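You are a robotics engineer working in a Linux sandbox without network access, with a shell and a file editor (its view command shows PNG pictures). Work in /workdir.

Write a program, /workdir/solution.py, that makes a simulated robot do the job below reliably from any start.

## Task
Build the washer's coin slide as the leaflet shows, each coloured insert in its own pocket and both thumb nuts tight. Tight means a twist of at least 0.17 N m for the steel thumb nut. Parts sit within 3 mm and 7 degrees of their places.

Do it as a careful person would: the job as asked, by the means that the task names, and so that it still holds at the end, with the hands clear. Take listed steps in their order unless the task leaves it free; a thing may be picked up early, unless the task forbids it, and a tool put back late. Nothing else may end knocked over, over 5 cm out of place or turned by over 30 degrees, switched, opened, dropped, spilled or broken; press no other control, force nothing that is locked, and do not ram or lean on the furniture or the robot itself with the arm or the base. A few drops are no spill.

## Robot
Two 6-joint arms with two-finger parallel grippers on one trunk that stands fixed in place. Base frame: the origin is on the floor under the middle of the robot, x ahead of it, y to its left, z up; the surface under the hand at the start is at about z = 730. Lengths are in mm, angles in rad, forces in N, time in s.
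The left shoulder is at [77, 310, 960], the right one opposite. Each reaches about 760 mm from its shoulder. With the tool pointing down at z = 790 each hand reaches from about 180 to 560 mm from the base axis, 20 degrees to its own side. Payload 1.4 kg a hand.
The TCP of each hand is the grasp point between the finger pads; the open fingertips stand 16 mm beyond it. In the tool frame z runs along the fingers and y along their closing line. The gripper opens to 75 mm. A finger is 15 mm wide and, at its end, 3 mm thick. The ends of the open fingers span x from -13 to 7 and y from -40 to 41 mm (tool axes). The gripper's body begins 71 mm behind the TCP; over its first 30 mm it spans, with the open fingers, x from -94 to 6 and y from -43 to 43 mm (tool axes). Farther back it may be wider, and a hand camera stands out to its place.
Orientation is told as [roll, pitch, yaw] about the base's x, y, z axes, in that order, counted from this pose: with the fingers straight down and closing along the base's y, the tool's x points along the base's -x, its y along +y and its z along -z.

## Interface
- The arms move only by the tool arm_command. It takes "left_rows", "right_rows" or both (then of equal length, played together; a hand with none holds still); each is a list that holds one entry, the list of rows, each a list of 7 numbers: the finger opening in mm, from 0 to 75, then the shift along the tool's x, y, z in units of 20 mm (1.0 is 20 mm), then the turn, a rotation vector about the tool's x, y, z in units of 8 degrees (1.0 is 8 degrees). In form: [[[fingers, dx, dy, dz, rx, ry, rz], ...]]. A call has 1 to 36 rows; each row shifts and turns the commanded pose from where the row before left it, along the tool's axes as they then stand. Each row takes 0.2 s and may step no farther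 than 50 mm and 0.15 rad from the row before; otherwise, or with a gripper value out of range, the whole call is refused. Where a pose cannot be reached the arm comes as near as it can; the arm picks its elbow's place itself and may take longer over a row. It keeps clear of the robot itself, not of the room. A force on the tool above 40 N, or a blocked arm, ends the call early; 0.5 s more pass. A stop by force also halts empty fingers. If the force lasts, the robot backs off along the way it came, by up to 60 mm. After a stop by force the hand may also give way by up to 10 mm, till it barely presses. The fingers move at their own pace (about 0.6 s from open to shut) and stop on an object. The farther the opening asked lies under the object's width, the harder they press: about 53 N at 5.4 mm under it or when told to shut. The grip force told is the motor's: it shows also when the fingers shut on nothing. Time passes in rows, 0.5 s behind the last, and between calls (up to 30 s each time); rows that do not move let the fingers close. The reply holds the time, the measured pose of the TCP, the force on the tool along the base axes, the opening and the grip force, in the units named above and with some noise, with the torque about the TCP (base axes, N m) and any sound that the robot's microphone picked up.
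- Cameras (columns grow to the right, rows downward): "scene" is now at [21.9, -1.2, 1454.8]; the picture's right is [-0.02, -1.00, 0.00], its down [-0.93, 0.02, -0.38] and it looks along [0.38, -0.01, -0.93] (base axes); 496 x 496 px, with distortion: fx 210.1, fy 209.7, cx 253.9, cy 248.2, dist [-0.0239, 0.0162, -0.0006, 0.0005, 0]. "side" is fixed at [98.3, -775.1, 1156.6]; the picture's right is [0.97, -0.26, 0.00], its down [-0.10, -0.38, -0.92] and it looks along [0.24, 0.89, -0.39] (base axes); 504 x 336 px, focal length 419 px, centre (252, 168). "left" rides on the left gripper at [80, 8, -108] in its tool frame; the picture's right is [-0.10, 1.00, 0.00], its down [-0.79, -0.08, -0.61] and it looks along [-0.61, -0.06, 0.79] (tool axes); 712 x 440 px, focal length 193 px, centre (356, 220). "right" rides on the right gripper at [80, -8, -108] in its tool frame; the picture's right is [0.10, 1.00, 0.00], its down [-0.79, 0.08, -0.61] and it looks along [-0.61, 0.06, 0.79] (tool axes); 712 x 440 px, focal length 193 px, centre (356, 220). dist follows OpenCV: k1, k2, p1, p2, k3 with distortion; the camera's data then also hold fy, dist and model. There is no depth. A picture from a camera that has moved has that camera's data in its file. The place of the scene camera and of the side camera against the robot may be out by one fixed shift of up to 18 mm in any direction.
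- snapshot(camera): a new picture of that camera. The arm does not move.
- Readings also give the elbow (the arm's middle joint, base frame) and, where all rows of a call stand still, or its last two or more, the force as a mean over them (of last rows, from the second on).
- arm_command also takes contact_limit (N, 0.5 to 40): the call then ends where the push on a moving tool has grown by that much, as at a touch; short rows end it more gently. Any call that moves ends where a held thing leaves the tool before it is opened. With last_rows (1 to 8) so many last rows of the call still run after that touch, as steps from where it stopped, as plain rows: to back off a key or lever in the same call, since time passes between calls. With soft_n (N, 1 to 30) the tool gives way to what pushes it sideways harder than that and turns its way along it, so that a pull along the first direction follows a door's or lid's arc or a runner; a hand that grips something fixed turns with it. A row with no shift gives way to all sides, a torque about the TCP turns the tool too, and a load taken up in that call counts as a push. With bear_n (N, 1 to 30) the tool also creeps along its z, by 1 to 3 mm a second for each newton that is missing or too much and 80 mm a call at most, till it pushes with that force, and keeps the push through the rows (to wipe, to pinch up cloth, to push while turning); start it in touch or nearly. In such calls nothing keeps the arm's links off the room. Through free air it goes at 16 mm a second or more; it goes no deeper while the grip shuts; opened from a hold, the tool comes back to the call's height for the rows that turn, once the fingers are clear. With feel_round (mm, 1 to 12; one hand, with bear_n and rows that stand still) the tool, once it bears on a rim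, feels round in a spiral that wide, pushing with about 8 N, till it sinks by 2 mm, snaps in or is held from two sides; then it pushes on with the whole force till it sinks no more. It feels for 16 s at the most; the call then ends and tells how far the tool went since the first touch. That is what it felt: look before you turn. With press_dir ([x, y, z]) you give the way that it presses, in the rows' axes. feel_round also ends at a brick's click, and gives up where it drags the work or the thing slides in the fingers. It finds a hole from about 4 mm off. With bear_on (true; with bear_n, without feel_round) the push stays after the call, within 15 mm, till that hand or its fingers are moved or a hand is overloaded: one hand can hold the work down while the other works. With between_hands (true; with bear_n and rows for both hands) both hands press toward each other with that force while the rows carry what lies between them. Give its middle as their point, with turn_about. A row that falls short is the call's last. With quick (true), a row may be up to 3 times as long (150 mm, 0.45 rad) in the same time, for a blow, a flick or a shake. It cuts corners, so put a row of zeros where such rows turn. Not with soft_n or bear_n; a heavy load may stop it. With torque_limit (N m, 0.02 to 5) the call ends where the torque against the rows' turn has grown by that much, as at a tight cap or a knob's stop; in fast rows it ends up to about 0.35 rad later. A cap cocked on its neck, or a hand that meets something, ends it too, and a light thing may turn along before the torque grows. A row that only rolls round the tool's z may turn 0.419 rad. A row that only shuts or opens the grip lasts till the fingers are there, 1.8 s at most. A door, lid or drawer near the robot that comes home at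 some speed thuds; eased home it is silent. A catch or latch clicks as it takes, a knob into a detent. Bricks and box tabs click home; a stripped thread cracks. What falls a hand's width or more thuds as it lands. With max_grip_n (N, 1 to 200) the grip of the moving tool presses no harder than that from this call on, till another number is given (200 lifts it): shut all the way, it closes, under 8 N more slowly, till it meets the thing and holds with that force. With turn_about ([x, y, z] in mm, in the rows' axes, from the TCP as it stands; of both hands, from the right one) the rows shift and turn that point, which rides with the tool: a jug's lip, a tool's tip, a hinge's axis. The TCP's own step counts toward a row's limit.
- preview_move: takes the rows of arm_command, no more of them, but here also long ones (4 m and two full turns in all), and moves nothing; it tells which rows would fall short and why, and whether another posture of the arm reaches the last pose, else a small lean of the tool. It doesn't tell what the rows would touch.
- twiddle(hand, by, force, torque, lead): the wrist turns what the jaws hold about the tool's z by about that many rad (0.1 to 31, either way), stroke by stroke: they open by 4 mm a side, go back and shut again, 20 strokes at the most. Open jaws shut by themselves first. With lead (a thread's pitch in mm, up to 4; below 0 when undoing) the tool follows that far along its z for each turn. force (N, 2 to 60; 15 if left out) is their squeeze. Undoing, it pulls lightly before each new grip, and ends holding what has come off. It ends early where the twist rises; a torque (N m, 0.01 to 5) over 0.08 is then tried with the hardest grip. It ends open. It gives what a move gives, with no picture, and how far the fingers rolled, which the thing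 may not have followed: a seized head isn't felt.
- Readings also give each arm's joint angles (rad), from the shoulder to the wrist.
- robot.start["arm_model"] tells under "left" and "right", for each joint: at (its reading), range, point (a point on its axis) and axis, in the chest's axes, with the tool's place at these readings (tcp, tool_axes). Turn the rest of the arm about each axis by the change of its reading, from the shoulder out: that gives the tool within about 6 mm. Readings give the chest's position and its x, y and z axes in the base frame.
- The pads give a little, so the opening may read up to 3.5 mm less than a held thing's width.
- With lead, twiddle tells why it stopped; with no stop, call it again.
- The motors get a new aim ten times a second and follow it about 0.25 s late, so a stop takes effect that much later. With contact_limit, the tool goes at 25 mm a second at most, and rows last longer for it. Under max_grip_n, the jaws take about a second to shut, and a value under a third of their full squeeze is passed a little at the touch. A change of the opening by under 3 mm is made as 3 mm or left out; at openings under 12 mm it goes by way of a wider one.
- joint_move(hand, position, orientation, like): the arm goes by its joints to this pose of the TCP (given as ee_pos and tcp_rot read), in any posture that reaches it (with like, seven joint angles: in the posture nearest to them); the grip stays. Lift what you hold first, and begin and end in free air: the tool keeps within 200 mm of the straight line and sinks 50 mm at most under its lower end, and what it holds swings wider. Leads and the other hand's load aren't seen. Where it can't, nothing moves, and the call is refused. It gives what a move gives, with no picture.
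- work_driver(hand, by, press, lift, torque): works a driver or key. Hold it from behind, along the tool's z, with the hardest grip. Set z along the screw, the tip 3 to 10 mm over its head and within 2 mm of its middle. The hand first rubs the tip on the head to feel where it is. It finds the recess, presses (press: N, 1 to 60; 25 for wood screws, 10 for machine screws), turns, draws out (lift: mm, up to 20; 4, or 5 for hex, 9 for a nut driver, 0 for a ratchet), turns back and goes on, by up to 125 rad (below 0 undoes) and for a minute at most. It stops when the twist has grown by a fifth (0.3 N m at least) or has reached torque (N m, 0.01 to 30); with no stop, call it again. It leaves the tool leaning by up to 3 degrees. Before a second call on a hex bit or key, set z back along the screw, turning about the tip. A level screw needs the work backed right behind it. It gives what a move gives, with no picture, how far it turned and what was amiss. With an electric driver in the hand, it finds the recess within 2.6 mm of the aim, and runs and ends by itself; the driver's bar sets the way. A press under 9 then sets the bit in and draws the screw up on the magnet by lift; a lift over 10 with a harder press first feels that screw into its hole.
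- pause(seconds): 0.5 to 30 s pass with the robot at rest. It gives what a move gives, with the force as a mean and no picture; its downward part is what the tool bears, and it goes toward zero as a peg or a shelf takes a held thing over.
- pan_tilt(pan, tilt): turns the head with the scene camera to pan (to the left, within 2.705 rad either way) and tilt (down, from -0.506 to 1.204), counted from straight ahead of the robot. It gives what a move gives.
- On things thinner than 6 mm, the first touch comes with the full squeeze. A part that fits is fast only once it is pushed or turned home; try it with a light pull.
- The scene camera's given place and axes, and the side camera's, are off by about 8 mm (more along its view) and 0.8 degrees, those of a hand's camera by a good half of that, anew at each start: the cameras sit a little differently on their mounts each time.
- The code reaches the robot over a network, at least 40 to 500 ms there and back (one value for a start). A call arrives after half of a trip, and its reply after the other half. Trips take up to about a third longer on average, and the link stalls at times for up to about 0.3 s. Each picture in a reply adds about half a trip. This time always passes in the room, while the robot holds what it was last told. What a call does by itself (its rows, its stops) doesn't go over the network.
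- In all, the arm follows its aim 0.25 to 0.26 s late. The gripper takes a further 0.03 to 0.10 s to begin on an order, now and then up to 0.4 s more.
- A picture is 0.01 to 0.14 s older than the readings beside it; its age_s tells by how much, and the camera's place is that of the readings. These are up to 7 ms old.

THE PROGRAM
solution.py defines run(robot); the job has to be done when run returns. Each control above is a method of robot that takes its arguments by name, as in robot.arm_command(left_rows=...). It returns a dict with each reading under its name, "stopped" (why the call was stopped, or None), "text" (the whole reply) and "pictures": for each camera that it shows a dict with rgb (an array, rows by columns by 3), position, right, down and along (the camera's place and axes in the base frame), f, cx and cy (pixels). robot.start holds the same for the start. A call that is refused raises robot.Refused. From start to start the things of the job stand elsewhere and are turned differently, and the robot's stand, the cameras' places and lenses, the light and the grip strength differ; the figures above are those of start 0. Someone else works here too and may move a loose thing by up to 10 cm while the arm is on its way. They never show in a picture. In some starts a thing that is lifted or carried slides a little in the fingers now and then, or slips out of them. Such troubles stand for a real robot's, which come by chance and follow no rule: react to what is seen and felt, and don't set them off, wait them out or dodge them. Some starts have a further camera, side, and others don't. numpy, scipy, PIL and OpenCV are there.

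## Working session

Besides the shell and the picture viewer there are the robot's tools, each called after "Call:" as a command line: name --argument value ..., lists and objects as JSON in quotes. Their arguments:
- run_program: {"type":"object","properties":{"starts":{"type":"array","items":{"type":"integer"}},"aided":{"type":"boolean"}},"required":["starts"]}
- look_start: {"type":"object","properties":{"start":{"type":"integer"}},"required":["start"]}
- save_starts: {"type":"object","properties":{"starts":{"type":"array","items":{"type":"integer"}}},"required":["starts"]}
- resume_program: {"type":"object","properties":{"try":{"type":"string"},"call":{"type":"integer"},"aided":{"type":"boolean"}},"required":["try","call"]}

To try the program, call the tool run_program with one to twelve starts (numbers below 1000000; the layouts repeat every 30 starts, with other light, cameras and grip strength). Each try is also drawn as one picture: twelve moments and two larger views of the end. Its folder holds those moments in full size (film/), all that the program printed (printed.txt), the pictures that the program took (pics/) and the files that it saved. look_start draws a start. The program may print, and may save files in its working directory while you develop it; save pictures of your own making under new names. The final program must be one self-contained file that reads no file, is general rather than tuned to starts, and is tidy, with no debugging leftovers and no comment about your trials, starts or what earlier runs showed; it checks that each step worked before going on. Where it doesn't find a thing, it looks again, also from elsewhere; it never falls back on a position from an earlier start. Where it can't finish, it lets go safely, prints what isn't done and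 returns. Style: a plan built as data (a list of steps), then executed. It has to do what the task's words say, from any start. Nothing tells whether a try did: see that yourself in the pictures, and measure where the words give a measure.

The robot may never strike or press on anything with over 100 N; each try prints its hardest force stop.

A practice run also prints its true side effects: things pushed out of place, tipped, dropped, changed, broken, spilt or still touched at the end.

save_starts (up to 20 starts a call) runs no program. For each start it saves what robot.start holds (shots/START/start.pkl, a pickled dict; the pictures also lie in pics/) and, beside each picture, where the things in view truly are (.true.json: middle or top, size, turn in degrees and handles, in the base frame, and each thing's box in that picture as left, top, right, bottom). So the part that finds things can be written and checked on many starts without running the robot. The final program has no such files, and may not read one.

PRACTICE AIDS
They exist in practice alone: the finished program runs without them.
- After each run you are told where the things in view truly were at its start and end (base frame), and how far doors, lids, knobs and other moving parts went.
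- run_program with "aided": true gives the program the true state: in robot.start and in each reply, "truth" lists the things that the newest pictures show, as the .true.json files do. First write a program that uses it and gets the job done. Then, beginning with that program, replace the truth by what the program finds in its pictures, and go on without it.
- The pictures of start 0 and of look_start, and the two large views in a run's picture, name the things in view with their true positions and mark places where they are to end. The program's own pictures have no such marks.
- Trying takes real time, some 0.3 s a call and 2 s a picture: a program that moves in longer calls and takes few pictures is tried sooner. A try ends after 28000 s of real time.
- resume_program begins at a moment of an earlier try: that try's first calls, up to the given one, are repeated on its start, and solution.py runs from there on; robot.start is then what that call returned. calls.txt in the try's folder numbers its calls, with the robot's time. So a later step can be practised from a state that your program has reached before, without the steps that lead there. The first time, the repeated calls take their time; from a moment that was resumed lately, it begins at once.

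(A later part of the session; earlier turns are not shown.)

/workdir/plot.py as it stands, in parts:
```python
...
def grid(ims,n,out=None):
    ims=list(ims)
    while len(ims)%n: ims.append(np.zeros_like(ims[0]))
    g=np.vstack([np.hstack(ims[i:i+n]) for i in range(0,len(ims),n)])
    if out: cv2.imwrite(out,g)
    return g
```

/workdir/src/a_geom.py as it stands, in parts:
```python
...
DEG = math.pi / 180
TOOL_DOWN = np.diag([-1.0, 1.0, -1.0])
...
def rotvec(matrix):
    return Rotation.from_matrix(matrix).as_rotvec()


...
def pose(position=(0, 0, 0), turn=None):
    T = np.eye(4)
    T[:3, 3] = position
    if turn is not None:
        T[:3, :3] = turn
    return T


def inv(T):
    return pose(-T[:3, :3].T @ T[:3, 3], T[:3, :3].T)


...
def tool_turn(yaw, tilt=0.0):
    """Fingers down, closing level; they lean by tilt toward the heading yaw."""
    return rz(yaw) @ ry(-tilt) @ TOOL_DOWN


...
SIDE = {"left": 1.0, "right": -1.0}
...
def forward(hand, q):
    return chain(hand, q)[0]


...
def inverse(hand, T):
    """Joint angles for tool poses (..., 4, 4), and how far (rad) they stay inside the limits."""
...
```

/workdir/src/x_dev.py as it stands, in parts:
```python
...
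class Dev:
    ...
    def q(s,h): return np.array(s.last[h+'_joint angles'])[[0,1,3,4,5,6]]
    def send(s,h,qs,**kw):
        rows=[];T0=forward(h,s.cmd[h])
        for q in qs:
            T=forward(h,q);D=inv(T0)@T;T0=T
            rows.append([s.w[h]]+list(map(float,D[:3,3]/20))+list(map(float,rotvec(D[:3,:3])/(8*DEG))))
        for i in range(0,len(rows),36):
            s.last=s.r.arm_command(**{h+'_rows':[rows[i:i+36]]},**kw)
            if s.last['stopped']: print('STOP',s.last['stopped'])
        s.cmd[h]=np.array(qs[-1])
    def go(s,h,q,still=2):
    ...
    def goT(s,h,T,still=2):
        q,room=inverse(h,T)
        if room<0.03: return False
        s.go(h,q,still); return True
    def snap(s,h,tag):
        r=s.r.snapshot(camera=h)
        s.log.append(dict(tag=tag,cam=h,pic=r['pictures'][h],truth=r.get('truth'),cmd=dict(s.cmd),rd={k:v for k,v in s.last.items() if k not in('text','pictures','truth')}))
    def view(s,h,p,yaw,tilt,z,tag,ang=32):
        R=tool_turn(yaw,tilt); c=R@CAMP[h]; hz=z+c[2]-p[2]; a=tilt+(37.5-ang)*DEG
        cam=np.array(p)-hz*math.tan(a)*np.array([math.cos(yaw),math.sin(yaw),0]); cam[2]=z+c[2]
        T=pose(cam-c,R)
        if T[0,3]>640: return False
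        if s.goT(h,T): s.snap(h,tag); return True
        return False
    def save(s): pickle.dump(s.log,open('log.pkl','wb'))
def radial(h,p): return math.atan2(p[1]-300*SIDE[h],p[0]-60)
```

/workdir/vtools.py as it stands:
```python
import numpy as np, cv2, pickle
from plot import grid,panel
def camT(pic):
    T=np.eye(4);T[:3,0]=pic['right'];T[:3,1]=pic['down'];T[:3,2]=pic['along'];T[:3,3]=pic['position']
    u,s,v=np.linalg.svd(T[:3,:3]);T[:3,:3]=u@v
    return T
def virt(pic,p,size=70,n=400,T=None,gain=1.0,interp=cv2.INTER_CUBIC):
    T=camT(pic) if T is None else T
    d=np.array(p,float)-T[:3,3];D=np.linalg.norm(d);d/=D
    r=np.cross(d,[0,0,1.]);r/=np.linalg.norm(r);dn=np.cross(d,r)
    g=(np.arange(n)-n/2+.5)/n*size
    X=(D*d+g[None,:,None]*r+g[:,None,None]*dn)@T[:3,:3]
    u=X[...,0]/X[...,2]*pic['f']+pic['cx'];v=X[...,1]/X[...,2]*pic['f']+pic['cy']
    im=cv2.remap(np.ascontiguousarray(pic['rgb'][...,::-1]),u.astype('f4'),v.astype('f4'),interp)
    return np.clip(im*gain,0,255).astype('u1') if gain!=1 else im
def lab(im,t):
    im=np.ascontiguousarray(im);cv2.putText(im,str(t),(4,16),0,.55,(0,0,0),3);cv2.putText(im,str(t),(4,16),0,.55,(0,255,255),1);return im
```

View /workdir/v/a.png

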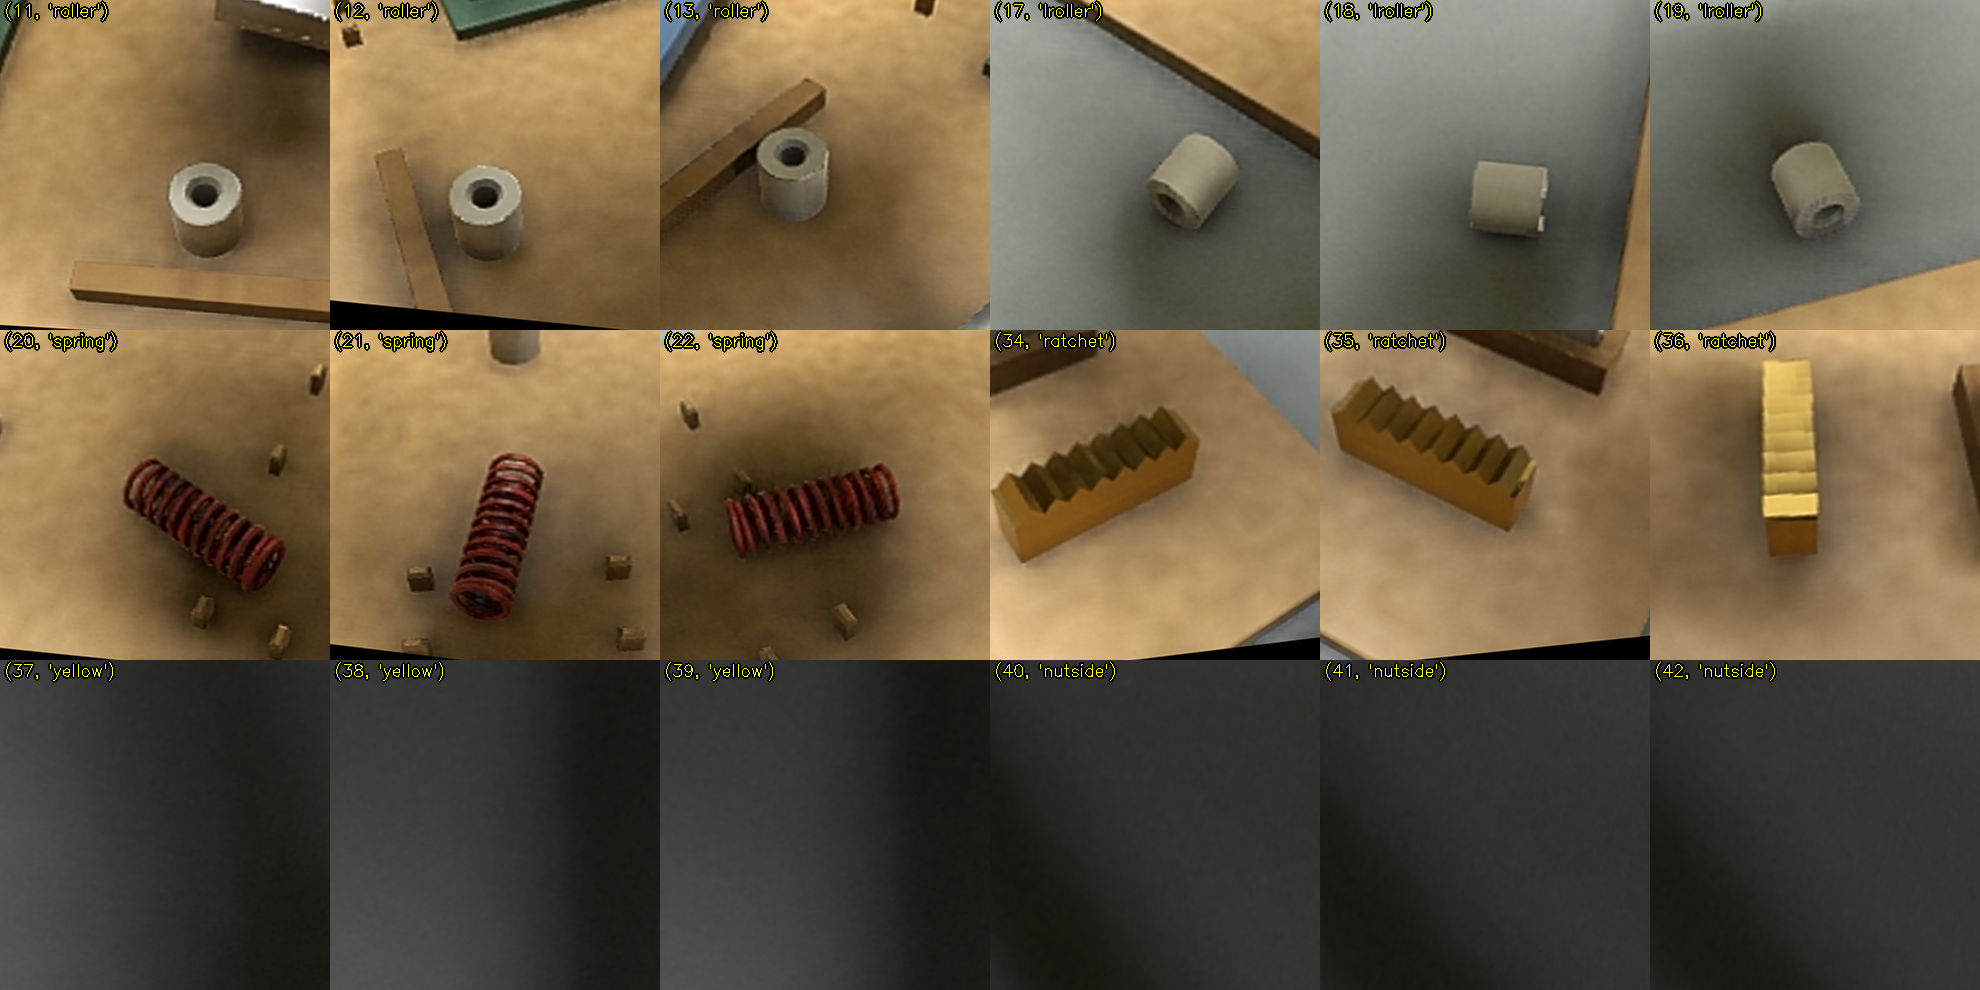

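View /workdir/v/b.png

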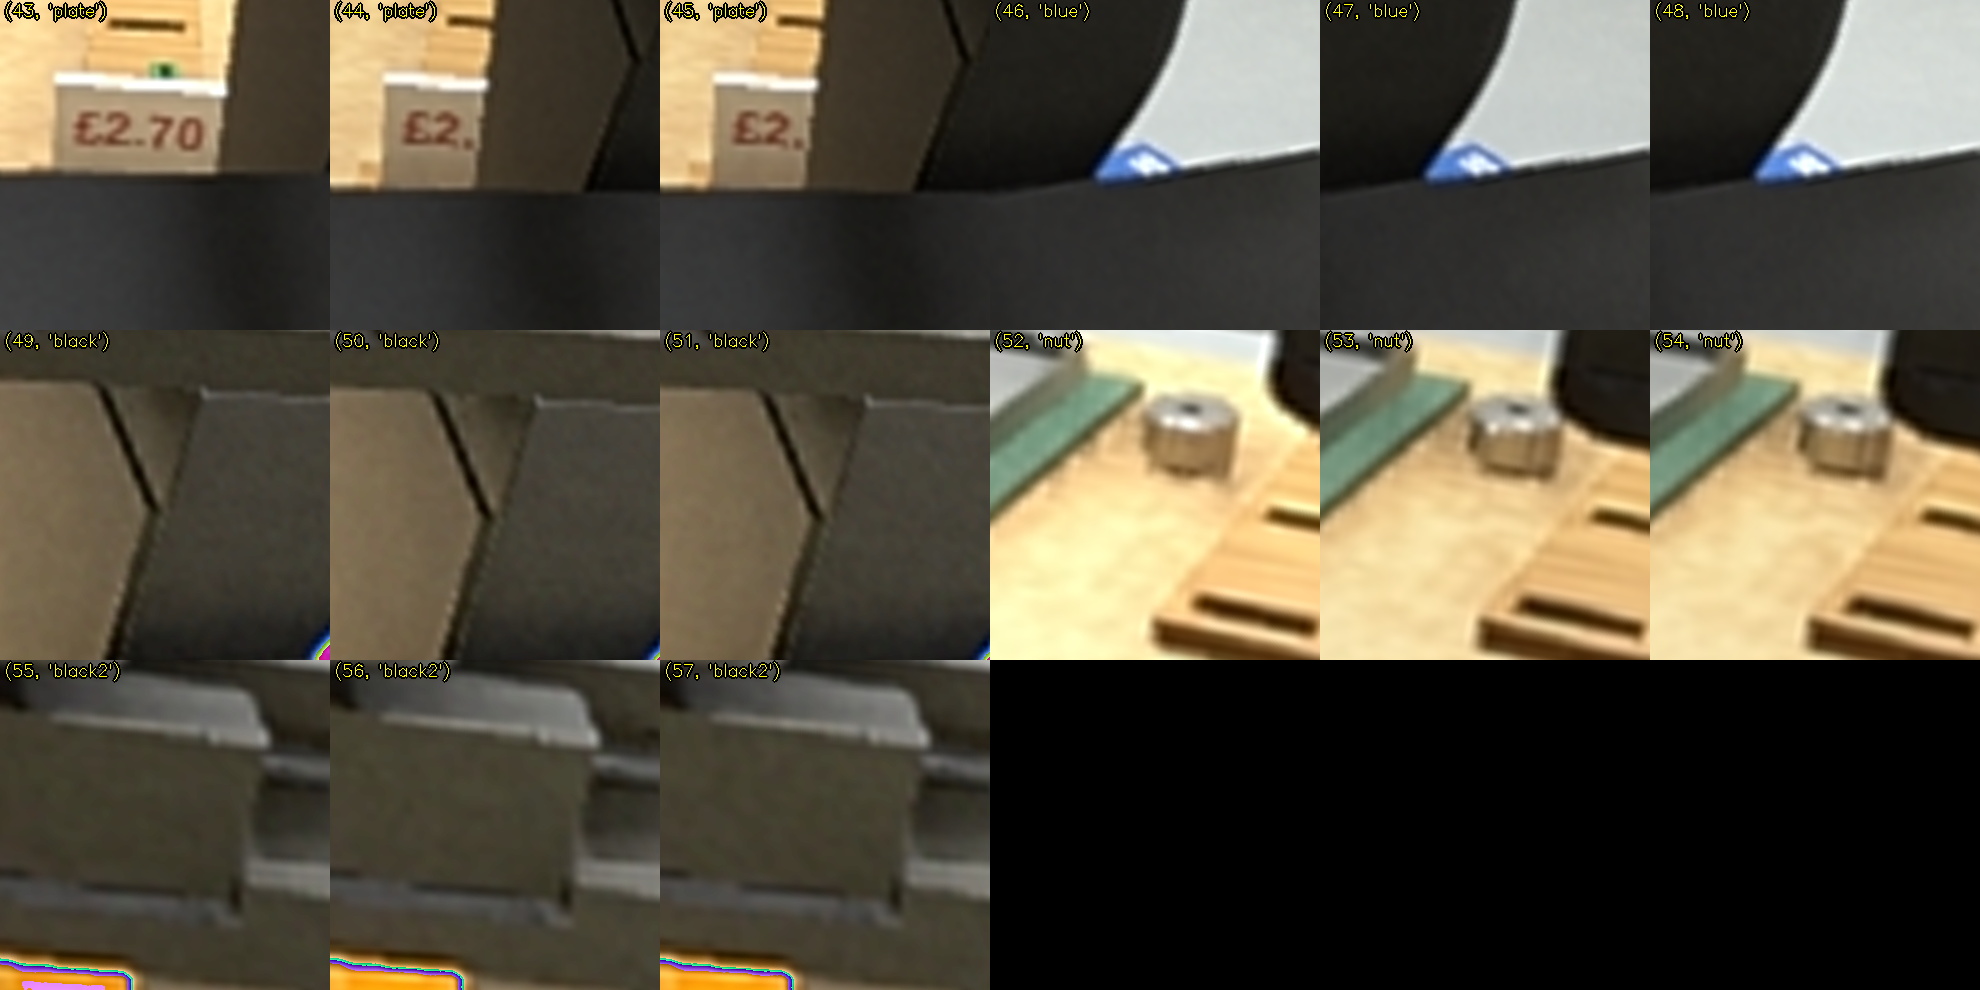

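```bash
cd /workdir; python3 - <<'E'
from vtools import *
exec(open('src/a_geom.py').read())
np.set_printoptions(precision=3,suppress=True,linewidth=200)
L=pickle.load(open('runs/006_start0/log.pkl','rb'))
for i,l in enumerate(L):
    h=l['cam']; q=np.array(l['rd'][h+'_joint angles'])[[0,1,3,4,5,6]]
    if i in range(22,45) or i in(50,60,61,63): print(i,l['tag'],forward(h,l['cmd'][h])[:3,3].round(),l['rd'][h+'_ee_pos'],l['cmd'][h],q-l['cmd'][h],l['rd'][h+'_wrist_force'],[k for k in l['rd'] if 'short' in k or 'note' in k])
print(L[38]['rd'])
E
```

```text
22 spring [510. 272. 820.] [508.5, 272.7, 824.0] [0.155 0.679 1.575 0.649 2.045 1.041] [-0.005 -0.023  0.02  -0.014 -0.015 -0.018] [-8.1, 4.1, 0.8] []
23 carrier [295.  36. 835.] [297.3, 40.0, 830.6] [ 0.725  0.274  2.148  0.399  1.106 -1.003] [-0.004  0.024 -0.02   0.023  0.02   0.017] [5.4, -3.3, -1.7] []
24 carrier [337.  44. 836.] [335.5, 47.0, 829.7] [0.754 0.251 2.216 0.111 1.599 0.037] [-0.007  0.021 -0.015  0.023 -0.012 -0.02 ] [3.7, -1.9, -1.3] []
25 carrier [351.  84. 822.] [349.2, 83.2, 824.5] [0.755 0.381 2.047 0.47  2.042 1.029] [-0.003 -0.018  0.011 -0.007 -0.019 -0.018] [-3.5, 6.0, 0.4] []
26 hous [489.  83. 829.] [484.2, 81.9, 837.9] [0.732 1.12  0.734 0.836 1.589 0.029] [ 0.001 -0.034  0.03   0.005 -0.011 -0.01 ] [-10.1, -9.8, -1.0] []
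27 hous [490.  -7. 850.] [486.5, -5.7, 841.5] [ 0.6    0.777  1.295  0.592  1.577 -0.001] [ 0.006  0.026 -0.021  0.022  0.001  0.017] [8.3, 5.4, 0.0] []
28 hous [453.  21. 833.] [459.3, 18.5, 842.1] [ 0.7    1.16   0.602  1.277  1.433 -0.781] [-0.009 -0.027  0.018 -0.015  0.014  0.013] [-8.7, -7.4, -1.2] []
29 hous [500. -62. 853.] [492.8, -59.4, 839.4] [0.503 0.958 0.904 1.217 1.848 1.503] [ 0.005  0.033 -0.009  0.012 -0.017 -0.014] [12.5, 7.4, 1.3] []
30 hous [426.  18. 862.] [426.2, 12.2, 848.1] [ 0.768  0.894  0.992  1.199  1.469 -1.417] [-0.002  0.036 -0.008  0.009  0.018  0.014] [7.4, 7.3, -1.0] []
31 carrier [331.   8. 837.] [327.8, 4.9, 827.1] [0.952 0.46  1.87  0.497 2.039 1.017] [-0.006  0.029 -0.011  0.02  -0.02  -0.012] [4.2, 5.2, -1.7] []
32 carrier [303.  45. 837.] [306.2, 42.0, 829.3] [0.954 0.395 2.006 0.176 1.566 0.003] [-0.005  0.029 -0.02   0.019  0.017  0.014] [5.4, 5.7, -0.9] []
33 carrier [263.  36. 821.] [260.9, 35.1, 823.7] [ 0.924  0.474  1.91   0.499  1.108 -0.994] [ 0.008 -0.025  0.024 -0.017  0.018  0.017] [-5.1, -4.4, -0.2] []
34 ratchet [ 307. -240.  832.] [304.1, -237.1, 829.2] [ 0.407 -0.059  2.539  0.372  2.053  1.073] [ 0.005  0.014 -0.008  0.012 -0.02  -0.015] [4.0, 3.7, -1.0] []
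35 ratchet [ 303. -204.  832.] [300.8, -204.9, 828.6] [ 0.376 -0.166  2.675  0.069  1.574  0.017] [ 0.008  0.018 -0.008  0.011  0.016  0.013] [4.1, 3.6, -0.6] []
36 ratchet [ 271. -190.  825.] [266.9, -192.7, 822.4] [ 0.302 -0.059  2.563  0.398  1.097 -1.037] [ 0.005 -0.018  0.027 -0.021  0.017  0.016] [-5.3, 0.4, 0.1] []
37 yellow [ 236. -193.  829.] [238.1, -187.8, 829.2] [ 0.761 -0.215  2.672  0.453  2.062  1.114] [-0.005  0.013 -0.014 -0.008 -0.02  -0.009] [4.2, 3.6, -0.8] []
38 yellow [ 230. -161.  830.] [225.4, -174.5, 826.7] [ 0.685 -0.368  2.813  0.133  1.578  0.025] [ 0.041  0.07  -0.068  0.145  0.207  0.441] [2.6, 4.9, 0.1] []
39 yellow [ 200. -160.  826.] [225.5, -174.1, 826.7] [ 0.568 -0.228  2.691  0.454  1.089 -1.073] [ 0.158 -0.07   0.054 -0.18   0.693  1.532] [1.9, 4.9, 0.9] []
40 nutside [ 216. -282.  827.] [191.6, -175.9, 820.4] [ 0.404 -0.457  2.818  0.575  2.073  1.171] [ 0.353  0.166 -0.081 -0.125 -0.293 -0.253] [-1.4, -4.1, -1.8] []
41 nutside [ 222. -249.  829.] [184.4, -167.4, 823.5] [ 0.313 -0.701  2.948  0.331  1.588  0.042] [ 0.431  0.392 -0.21   0.09   0.061  0.609] [1.1, 3.1, -0.8] []
42 nutside [ 191. -238.  827.] [184.6, -166.9, 823.5] [ 0.133 -0.558  2.865  0.606  1.079 -1.12 ] [ 0.611  0.249 -0.127 -0.187  0.569  1.766] [0.4, 2.6, 0.5] []
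43 plate [ 374. -254.  824.] [180.7, -180.0, 822.5] [0.278 0.203 2.286 0.372 2.043 1.032] [ 0.371 -0.508  0.452  0.103 -0.436 -0.325] [-4.3, -1.3, -2.0] []
44 plate [ 375. -210.  825.] [175.3, -176.4, 823.5] [0.276 0.131 2.409 0.064 1.569 0.009] [ 0.366 -0.438  0.329  0.411 -0.023  0.618] [-2.2, 1.4, -2.4] []
50 black [ 449. -286.  824.] [174.1, -177.2, 823.3] [0.048 0.334 2.15  0.12  1.599 0.005] [ 0.584 -0.638  0.59   0.358 -0.065  0.616] [-4.4, -1.0, -2.1] []
60 racks [ 451. -172.  821.] [173.6, -175.7, 822.7] [ 0.215  0.543  1.799  0.555  1.099 -1.028] [ 0.398 -0.819  0.929 -0.075  0.405  1.639] [-3.1, -0.2, -1.3] []
61 grip [ 403. -110.  897.] [207.8, 70.1, 850.0] [ 0.288  0.335  1.851  0.696  0.812 -1.18 ] [ 0.803 -0.089  0.373 -0.689  0.436  0.869] [-3.2, -5.3, 0.0] []
63 grip [ 403. -110.  897.] [207.8, 69.9, 849.9] [ 0.288  0.335  1.851  0.696  0.812 -1.18 ] [ 0.803 -0.089  0.373 -0.689  0.436  0.869] [-2.9, -6.3, 1.0] []
{'stopped': None, 't': 191.7, 'left_ee_pos': [249.4, 432.6, 934.1], 'left_tcp_rot': [0.009, -0.012, 0.504], 'left_wrist_force': [4.1, 2.3, 1.4], 'left_ft_torque': [-0.02, -0.09, -0.1], 'left_gripper_width': 74.9, 'left_grip_force': 0.0, 'left_joint angles': [-0.588, 0.017, 0.0, 1.99, 1.124, 1.58, -0.086], 'left_elbow': [80.0, 314.0, 1223.9], 'right_ee_pos': [225.4, -174.5, 826.7], 'right_tcp_rot': [0.011, -0.468, 0.211], 'right_wrist_force': [2.6, 4.9, 0.1], 'right_ft_torque': [-0.07, 0.04, -0.07], 'right_gripper_width': 74.9, 'right_grip_force': 0.0, 'right_joint angles': [0.726, -0.298, 0.0, 2.745, 0.278, 1.785, 0.466], 'right_elbow': [17.0, -337.9, 1212.1], 'right hand out of reach, approached as far as the arm can': "row 7 (row 7: the arm would meet the robot's body; short by 3.0 mm and 0.087 rad)", "right joints allow a turn about the tool's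 z of": [0.698, 0.0], 'chest position': [-0.2, -0.0, 960.1], 'chest axes': [[1.0, 0.0, 0.0], [0.0, 1.0, 0.0], [0.0, 0.0, 1.0]], 'head pan, tilt': [-0.016, 1.183]}
```

View /workdir/runs/006_start0/film.png

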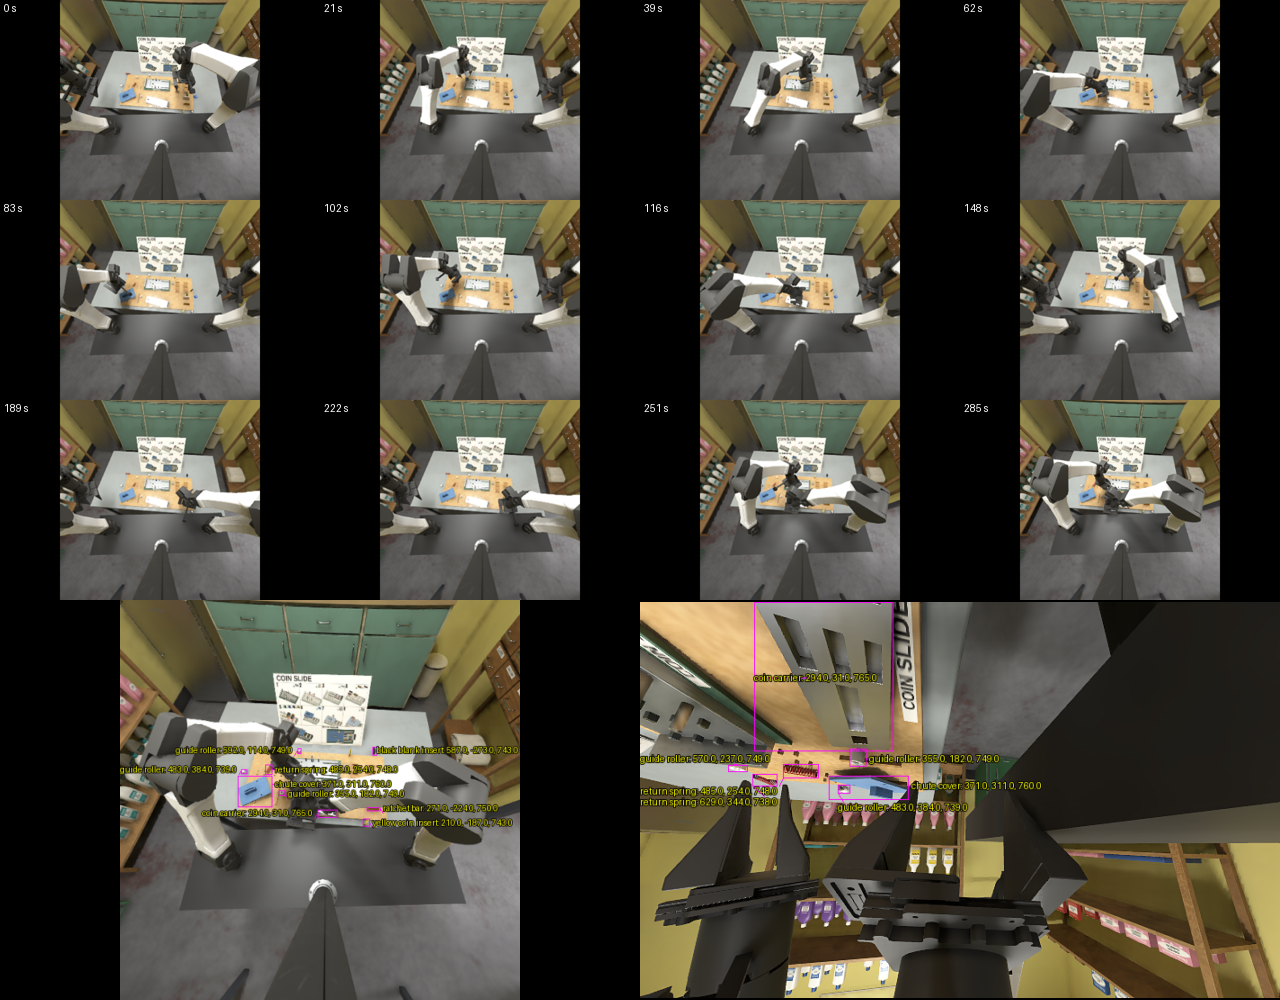

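```bash
cd /workdir; python3 - <<'E'
from vtools import *
ims=[]
for s in (0,13):
  d=pickle.load(open(f'shots/{s}/start.pkl','rb'))
  p=d['pictures']['scene'];T=camT(p)
  for z in (820,850):
    xs,ys=np.meshgrid(np.arange(300,-300,-1.25),np.arange(550,-550,-1.25),indexing='ij')
    X=(np.stack([xs,ys,xs*0+z],-1)-T[:3,3])@T[:3,:3]
    uv=cv2.projectPoints(X.reshape(-1,3),np.zeros(3),np.zeros(3),np.array([[p['f'],0,p['cx']],[0,p['fy'],p['cy']],[0,0,1]]),p['dist'])[0].reshape(xs.shape+(2,)).astype('f4')
    im=cv2.remap(p['rgb'][...,::-1].copy(),uv[...,0],uv[...,1],1)
    for x in (200,100,0,-100): cv2.line(im,(0,int((300-x)/1.25)),(880,int((300-x)/1.25)),(0,255,255))
    for y in (-400,-300,0,300,400): cv2.line(im,(int((550-y)/1.25),0),(int((550-y)/1.25),480),(0,255,255))
    ims.append(lab(im,(s,z)))
grid(ims,2,'v/a.png')
E
python3 - <<'E'
from vtools import *
ims=[]
for s in range(12):
  d=pickle.load(open(f'/workdir/shots/{s}/start.pkl','rb'))
  ims.append(lab(cv2.resize(d['pictures']['side']['rgb'][...,::-1],(504,336)),(s,d['pictures']['side']['position'])))
grid(ims,4,'/workdir/v/b.png')
E
```

```text
(no output)
```

View /workdir/v/a.png

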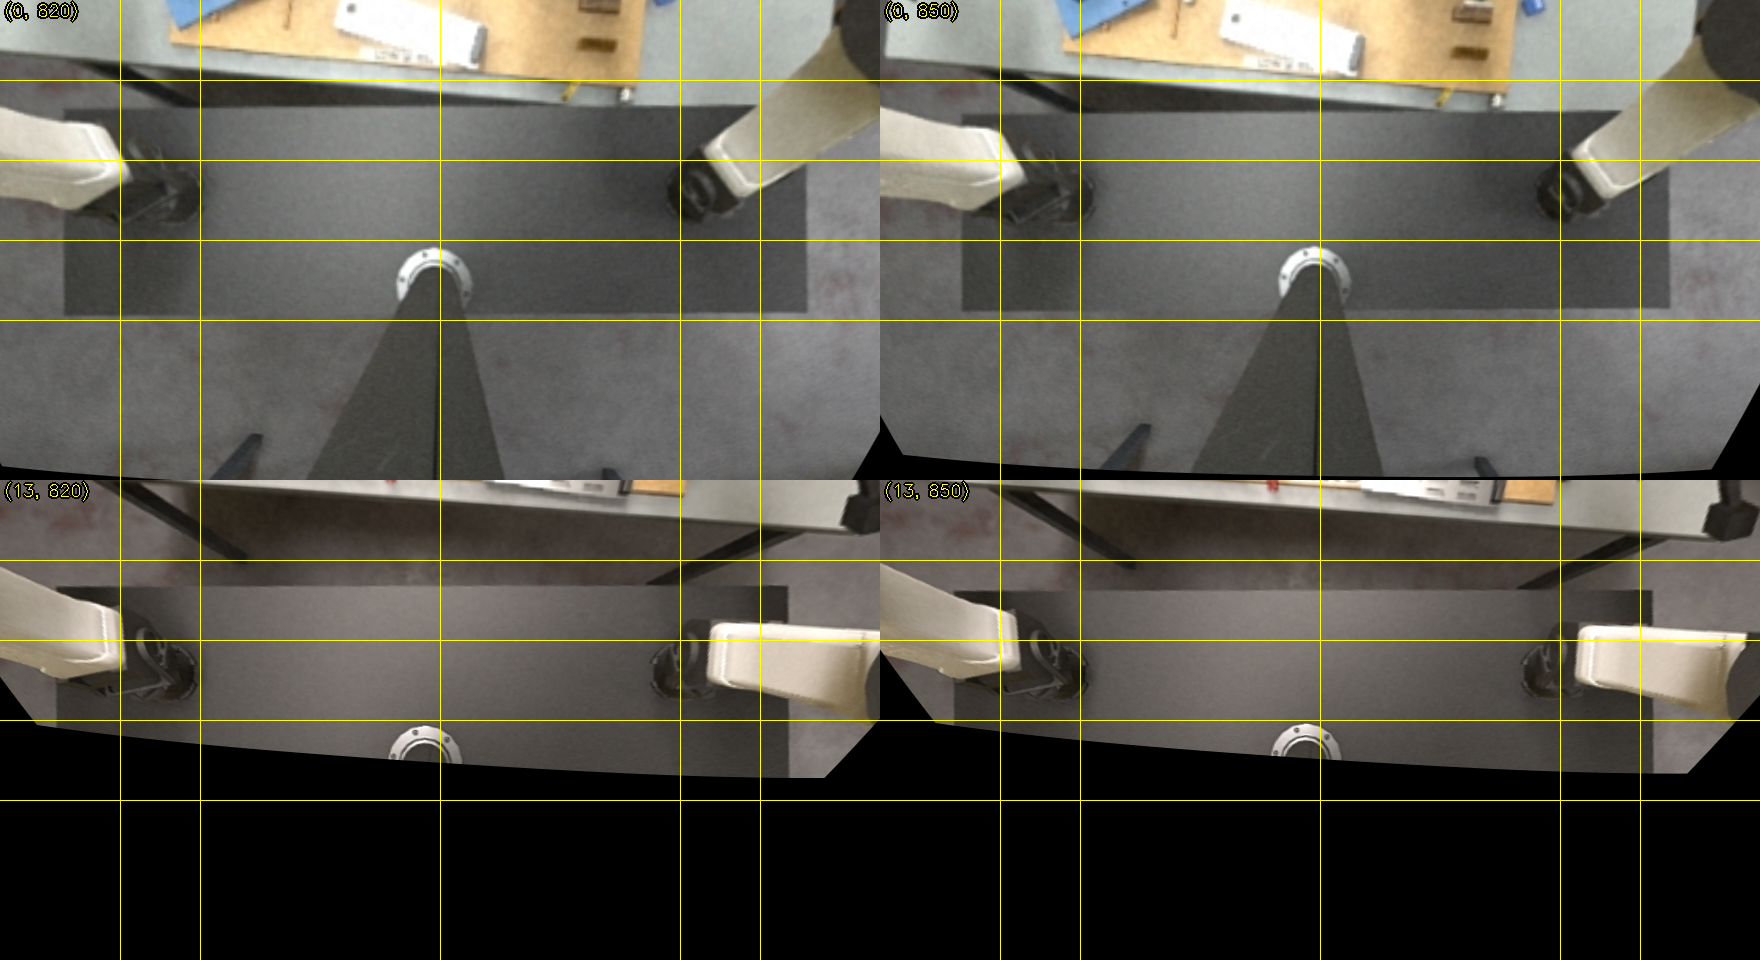

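```bash
cd /workdir; python3 - <<'E'
s=open('src/x_dev.py').read()
s=s.replace("""            if s.last['stopped']: print('STOP',s.last['stopped'])
        s.cmd[h]=np.array(qs[-1])""","""            bad=[v for k,v in s.last.items() if 'out of reach' in k] or s.last['stopped']
            if bad:
                print('STOP',bad); T=forward(h,s.q(h)); T[:3,3]+=[10,0,10]
                s.last=s.r.joint_move(hand=h,position=list(map(float,T[:3,3])),orientation=list(map(float,Rotation.from_matrix(T[:3,:3]@TOOL_DOWN).as_euler('xyz'))))
                s.cmd[h]=inverse(h,T)[0]; return
        s.cmd[h]=np.array(qs[-1])""")
s=s.replace("if T[0,3]>640: return False","if T[0,3]>640 or cam[0]<185: return False")
open('src/x_dev.py','w').write(s)
E
cat > src/x1.py <<'E'
def run(robot):
    D=Dev(robot)
    park={h:pose([250,430*SIDE[h],930],tool_turn(.5*SIDE[h],0)) for h in SIDE}
    for h in SIDE: D.goT(h,park[h])
    h='right'
    D.goT(h,pose([330,-150,900],tool_turn(.3,0)))
    def probe(T,step):
        T0=forward(h,D.cmd[h]);E=inv(T0)@T
        rows=[[75]+list(map(float,E[:3,3]/20))+list(map(float,rotvec(E[:3,:3])/(8*DEG)))]+[[75]+list(map(float,T[:3,:3].T@np.array(step,float)/20))+[0,0,0]]*35
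        return robot.preview_move(right_rows=[rows])['text'][:170]
    with open('probe.txt','w') as f:
      for z in (750,800,850):
        for yaw,t in ((0,0),(0,-15),(0,-30),(0,20),(45,0),(90,0),(90,20),(135,0),(-45,0)):
            print('x from 320 by 5, z',z,yaw,t,probe(pose([320,-100,z],tool_turn(yaw*DEG,t*DEG)),[-5,0,0]),file=f)
      for x,yaw,t in ((130,90,0),(200,0,0),(230,0,30),(200,0,30)):
            print('z from 960 by 5, x',x,yaw,t,probe(pose([x,-50,960],tool_turn(yaw*DEG,t*DEG)),[0,0,-5]),file=f)
    parts=[('yellow',[210,-187,743]),('nutside',[195,-265,740]),('plate',[329,-230,761]),('blue',[348,-323,734]),('black',[405,-289,753]),('nut',[490,-115,745]),('black2',[587,-273,743]),('racks',[450,-200,745])]
    for name,p in parts:
        for dy,t,z in ((-70,30,825),(0,30,825),(70,30,825),(105,20,815)):
            if not D.view(h,p,radial(h,p)+dy*DEG,t*DEG,z,name): D.view(h,p,radial(h,p)+dy*DEG,0,z,name)
    D.goT(h,pose([350,350*SIDE[h],900],tool_turn(0,0)))
    # the left gripper as the right camera sees it
    D.goT('right',pose([400,-60,900],tool_turn(90*DEG,45*DEG)))
    for w in (75,20):
        D.w['left']=w
        for yaw in (-140,-90,-45,0,60):
            if D.goT('left',pose([390,130,830],tool_turn(yaw*DEG,0)),4): D.snap('right','grip'); D.snap('left','gripself')
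    D.save()
E
cat src/a_geom.py src/x_dev.py src/x1.py > solution.py
```

```text
(no output)
```

Call:
run_program --starts '[0]'

```text
start 0: the program ran to its end; ended at 217 s after 132 calls; force stops 0; side effects: none; picture: runs/007_start0/film.png
truly, at the start (base frame, mm): coin carrier middle [294.0, 31.0, 765.0], turned -107.0 degrees; guide roller middle [592.0, 114.0, 749.0], turned 54.0 degrees; guide roller middle [355.0, 182.0, 749.0], turned -12.0 degrees; guide roller middle [570.0, 237.0, 749.0], turned 55.0 degrees; guide roller middle [483.0, 384.0, 739.0], turned 0.0 degrees; return spring middle [485.0, 254.0, 748.0], turned -21.0 degrees; return spring middle [629.0, 344.0, 738.0], turned 82.0 degrees; ratchet bar middle [271.0, -224.0, 750.0], turned -96.0 degrees; yellow coin insert middle [210.0, -187.0, 743.0], turned -35.0 degrees; black blank insert middle [587.0, -273.0, 743.0], turned -174.0 degrees; blue coin insert middle [348.0, -323.0, 734.0], turned 21.0 degrees; green coin insert middle [359.0, -240.0, 753.0], turned -178.0 degrees; black blank insert middle [405.0, -289.0, 753.0], turned 127.0 degrees; yellow coin insert middle [567.0, -145.0, 753.0], turned -13.0 degrees; chute cover middle [371.0, 311.0, 760.0], turned -67.0 degrees; price plate middle [329.0, -230.0, 761.0], turned -96.0 degrees
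truly, at the end (base frame, mm): coin carrier middle [294.0, 31.0, 765.0], turned -107.0 degrees; guide roller middle [592.0, 114.0, 749.0], turned 54.0 degrees; guide roller middle [355.0, 182.0, 749.0], turned -12.0 degrees; guide roller middle [570.0, 237.0, 749.0], turned 55.0 degrees; guide roller middle [483.0, 384.0, 739.0], turned 0.0 degrees; return spring middle [485.0, 254.0, 748.0], turned -21.0 degrees; return spring middle [629.0, 344.0, 738.0], turned 82.0 degrees; ratchet bar middle [271.0, -224.0, 750.0], turned -96.0 degrees; yellow coin insert middle [210.0, -187.0, 743.0], turned -35.0 degrees; black blank insert middle [587.0, -273.0, 743.0], turned -174.0 degrees; blue coin insert middle [348.0, -323.0, 734.0], turned 21.0 degrees; green coin insert middle [359.0, -240.0, 753.0], turned -178.0 degrees; black blank insert middle [405.0, -289.0, 753.0], turned 127.0 degrees; yellow coin insert middle [567.0, -145.0, 753.0], turned -13.0 degrees; chute cover middle [371.0, 311.0, 760.0], turned -67.0 degrees; price plate middle [329.0, -230.0, 761.0], turned -96.0 degrees
STOP ["row 10 (row 10: the arm would meet the robot's body; short by 4.0 mm and 0.122 rad)"]
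STOP ["row 3 (row 3: the arm would meet the robot's body; short by 6.0 mm and 0.105 rad)"]
STOP ["row 2 (row 2: the arm would meet the robot's body; short by 11.0 mm and 0.052 rad)"]
STOP ["row 2 (row 2: the arm would meet the robot's body; short by 14.0 mm and 0.105 rad)"]
```

```bash
cd /workdir; sed 's/right hand would fall short://; s/the arm would meet the robot.s body/BODY/g' runs/007_start0/probe.txt | cut -c1-130; python3 - <<'E'
from vtools import *
L=pickle.load(open('runs/007_start0/log.pkl','rb'))
P=dict([('yellow',[210,-187,743]),('nutside',[195,-265,740]),('plate',[329,-230,761]),('blue',[348,-323,734]),('black',[405,-289,753]),('nut',[490,-115,745]),('black2',[587,-273,743])])
ims=[lab(virt(l['pic'],P[l['tag']],75,280,gain=2 if 'black' in l['tag'] else 1),(i,l['tag'])) for i,l in enumerate(L) if l['tag'] in P]
grid(ims,7,'v/a.png')
ims=[lab(virt(l['pic'],[390,130,880],260,400,gain=2),i) for i,l in enumerate(L) if l['tag']=='grip']
grid(ims,5,'v/b.png')
E
```

```text
x from 320 by 5, z 750 0 0  row 15, 16, 17, 18, 19, 20, 21, 22, 23, 24, 25, 26, 27, 28, 29, 30, 31, 32, 33, 34, 35, 36 (row 15: BO
x from 320 by 5, z 750 0 -15  row 35, 36 (row 35: BODY; short by 8.0 mm and 0.0 rad; no clear posture reaches the last pose from h
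x from 320 by 5, z 750 0 -30 every row is in reach
x from 320 by 5, z 750 0 20  row 6, 7, 8, 9, 10, 11, 12, 13, 14, 15, 16, 17, 18, 19, 20, 21, 22, 23, 24, 25, 26, 27, 28, 29, 30, 3
x from 320 by 5, z 750 45 0  row 21, 22, 23, 24, 25, 26, 27, 28, 29, 30, 31, 32, 33, 34, 35, 36 (row 21: BODY; short by 7.0 mm and
x from 320 by 5, z 750 90 0  row 21, 22, 23, 24, 25, 26, 27, 28, 29, 30, 31, 32, 33, 34, 35, 36 (row 21: BODY; short by 7.0 mm and
x from 320 by 5, z 750 90 20  row 21, 22, 23, 24, 25, 26, 27, 28, 29, 30, 31, 32, 33, 34, 35, 36 (row 21: BODY; short by 7.0 mm an
x from 320 by 5, z 750 135 0  row 12, 13, 14, 15, 16, 17, 18, 19, 20, 21, 22, 23, 24, 25, 26, 27, 28, 29, 30, 31, 32, 33, 34, 35, 
x from 320 by 5, z 750 -45 0  row 19, 20, 21, 22, 23, 24, 25, 26, 27, 28, 29, 30, 31, 32, 33, 34, 35, 36 (row 19: BODY; short by 7
x from 320 by 5, z 800 0 0  row 32, 33, 34, 35, 36 (row 32: BODY; short by 6.0 mm and 0.0 rad; no clear posture reaches the last p
x from 320 by 5, z 800 0 -15  row 32, 33, 34, 35, 36 (row 32: BODY; short by 6.0 mm and 0.0 rad; no clear posture reaches the last
x from 320 by 5, z 800 0 -30  row 31, 32, 33, 34, 35, 36 (row 31: BODY; short by 4.0 mm and 0.0 rad; no clear posture reaches the 
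x from 320 by 5, z 800 0 20  row 28, 29, 30, 31, 32, 33, 34, 35, 36 (row 28: BODY; short by 7.0 mm and 0.0 rad; no clear posture r
x from 320 by 5, z 800 45 0  row 24, 25, 26, 27, 28, 29, 30, 31, 32, 33, 34, 35, 36 (row 24: BODY; short by 6.0 mm and 0.0 rad; no
x from 320 by 5, z 800 90 0  row 21, 22, 23, 24, 25, 26, 27, 28, 29, 30, 31, 32, 33, 34, 35, 36 (row 21: BODY; short by 7.0 mm and
x from 320 by 5, z 800 90 20  row 21, 22, 23, 24, 25, 26, 27, 28, 29, 30, 31, 32, 33, 34, 35, 36 (row 21: BODY; short by 7.0 mm an
x from 320 by 5, z 800 135 0  row 12, 13, 14, 15, 16, 17, 18, 19, 20, 21, 22, 23, 24, 25, 26, 27, 28, 29, 30, 31, 32, 33, 34, 35, 
x from 320 by 5, z 800 -45 0  row 24, 25, 26, 27, 28, 29, 30, 31, 32, 33, 34, 35, 36 (row 24: BODY; short by 4.0 mm and 0.0 rad; n
x from 320 by 5, z 850 0 0  row 32, 33, 34, 35, 36 (row 32: BODY; short by 5.0 mm and 0.0 rad; no clear posture reaches the last p
x from 320 by 5, z 850 0 -15  row 31, 32, 33, 34, 35, 36 (row 31: BODY; short by 3.0 mm and 0.0 rad; no clear posture reaches the 
x from 320 by 5, z 850 0 -30  row 31, 32, 33, 34, 35, 36 (row 31: BODY; short by 7.0 mm and 0.0 rad; no clear posture reaches the 
x from 320 by 5, z 850 0 20  row 31, 32, 33, 34, 35, 36 (row 31: BODY; short by 3.0 mm and 0.0 rad; no clear posture reaches the l
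x from 320 by 5, z 850 45 0  row 27, 28, 29, 30, 31, 32, 33, 34, 35, 36 (row 27: BODY; short by 9.0 mm and 0.0 rad; no clear postu
x from 320 by 5, z 850 90 0  row 25, 26, 27, 28, 29, 30, 31, 32, 33, 34, 35, 36 (row 25: BODY; short by 8.0 mm and 0.0 rad; no cle
x from 320 by 5, z 850 90 20  row 24, 25, 26, 27, 28, 29, 30, 31, 32, 33, 34, 35, 36 (row 24: BODY; short by 3.0 mm and 0.0 rad; n
x from 320 by 5, z 850 135 0  row 24, 25, 26, 27, 28, 29, 30, 31, 32, 33, 34, 35, 36 (row 24: BODY; short by 7.0 mm and 0.0 rad; n
x from 320 by 5, z 850 -45 0  row 26, 27, 28, 29, 30, 31, 32, 33, 34, 35, 36 (row 26: BODY; short by 3.0 mm and 0.0 rad; no clear 
z from 960 by 5, x 130 90 0  row 19, 20, 21, 22, 23, 24, 25, 26, 27, 28, 29, 30, 31, 32, 33, 34, 35, 36 (row 19: BODY; short by 5.
z from 960 by 5, x 200 0 0 every row is in reach
z from 960 by 5, x 230 0 30  row 32, 33, 34, 35, 36 (row 32: BODY; short by 7.0 mm and 0.0 rad; no clear posture reaches the last 
z from 960 by 5, x 200 0 30  row 32, 33, 34, 35, 36 (row 32: BODY; short by 7.0 mm and 0.0 rad; no clear posture reaches the last 
```

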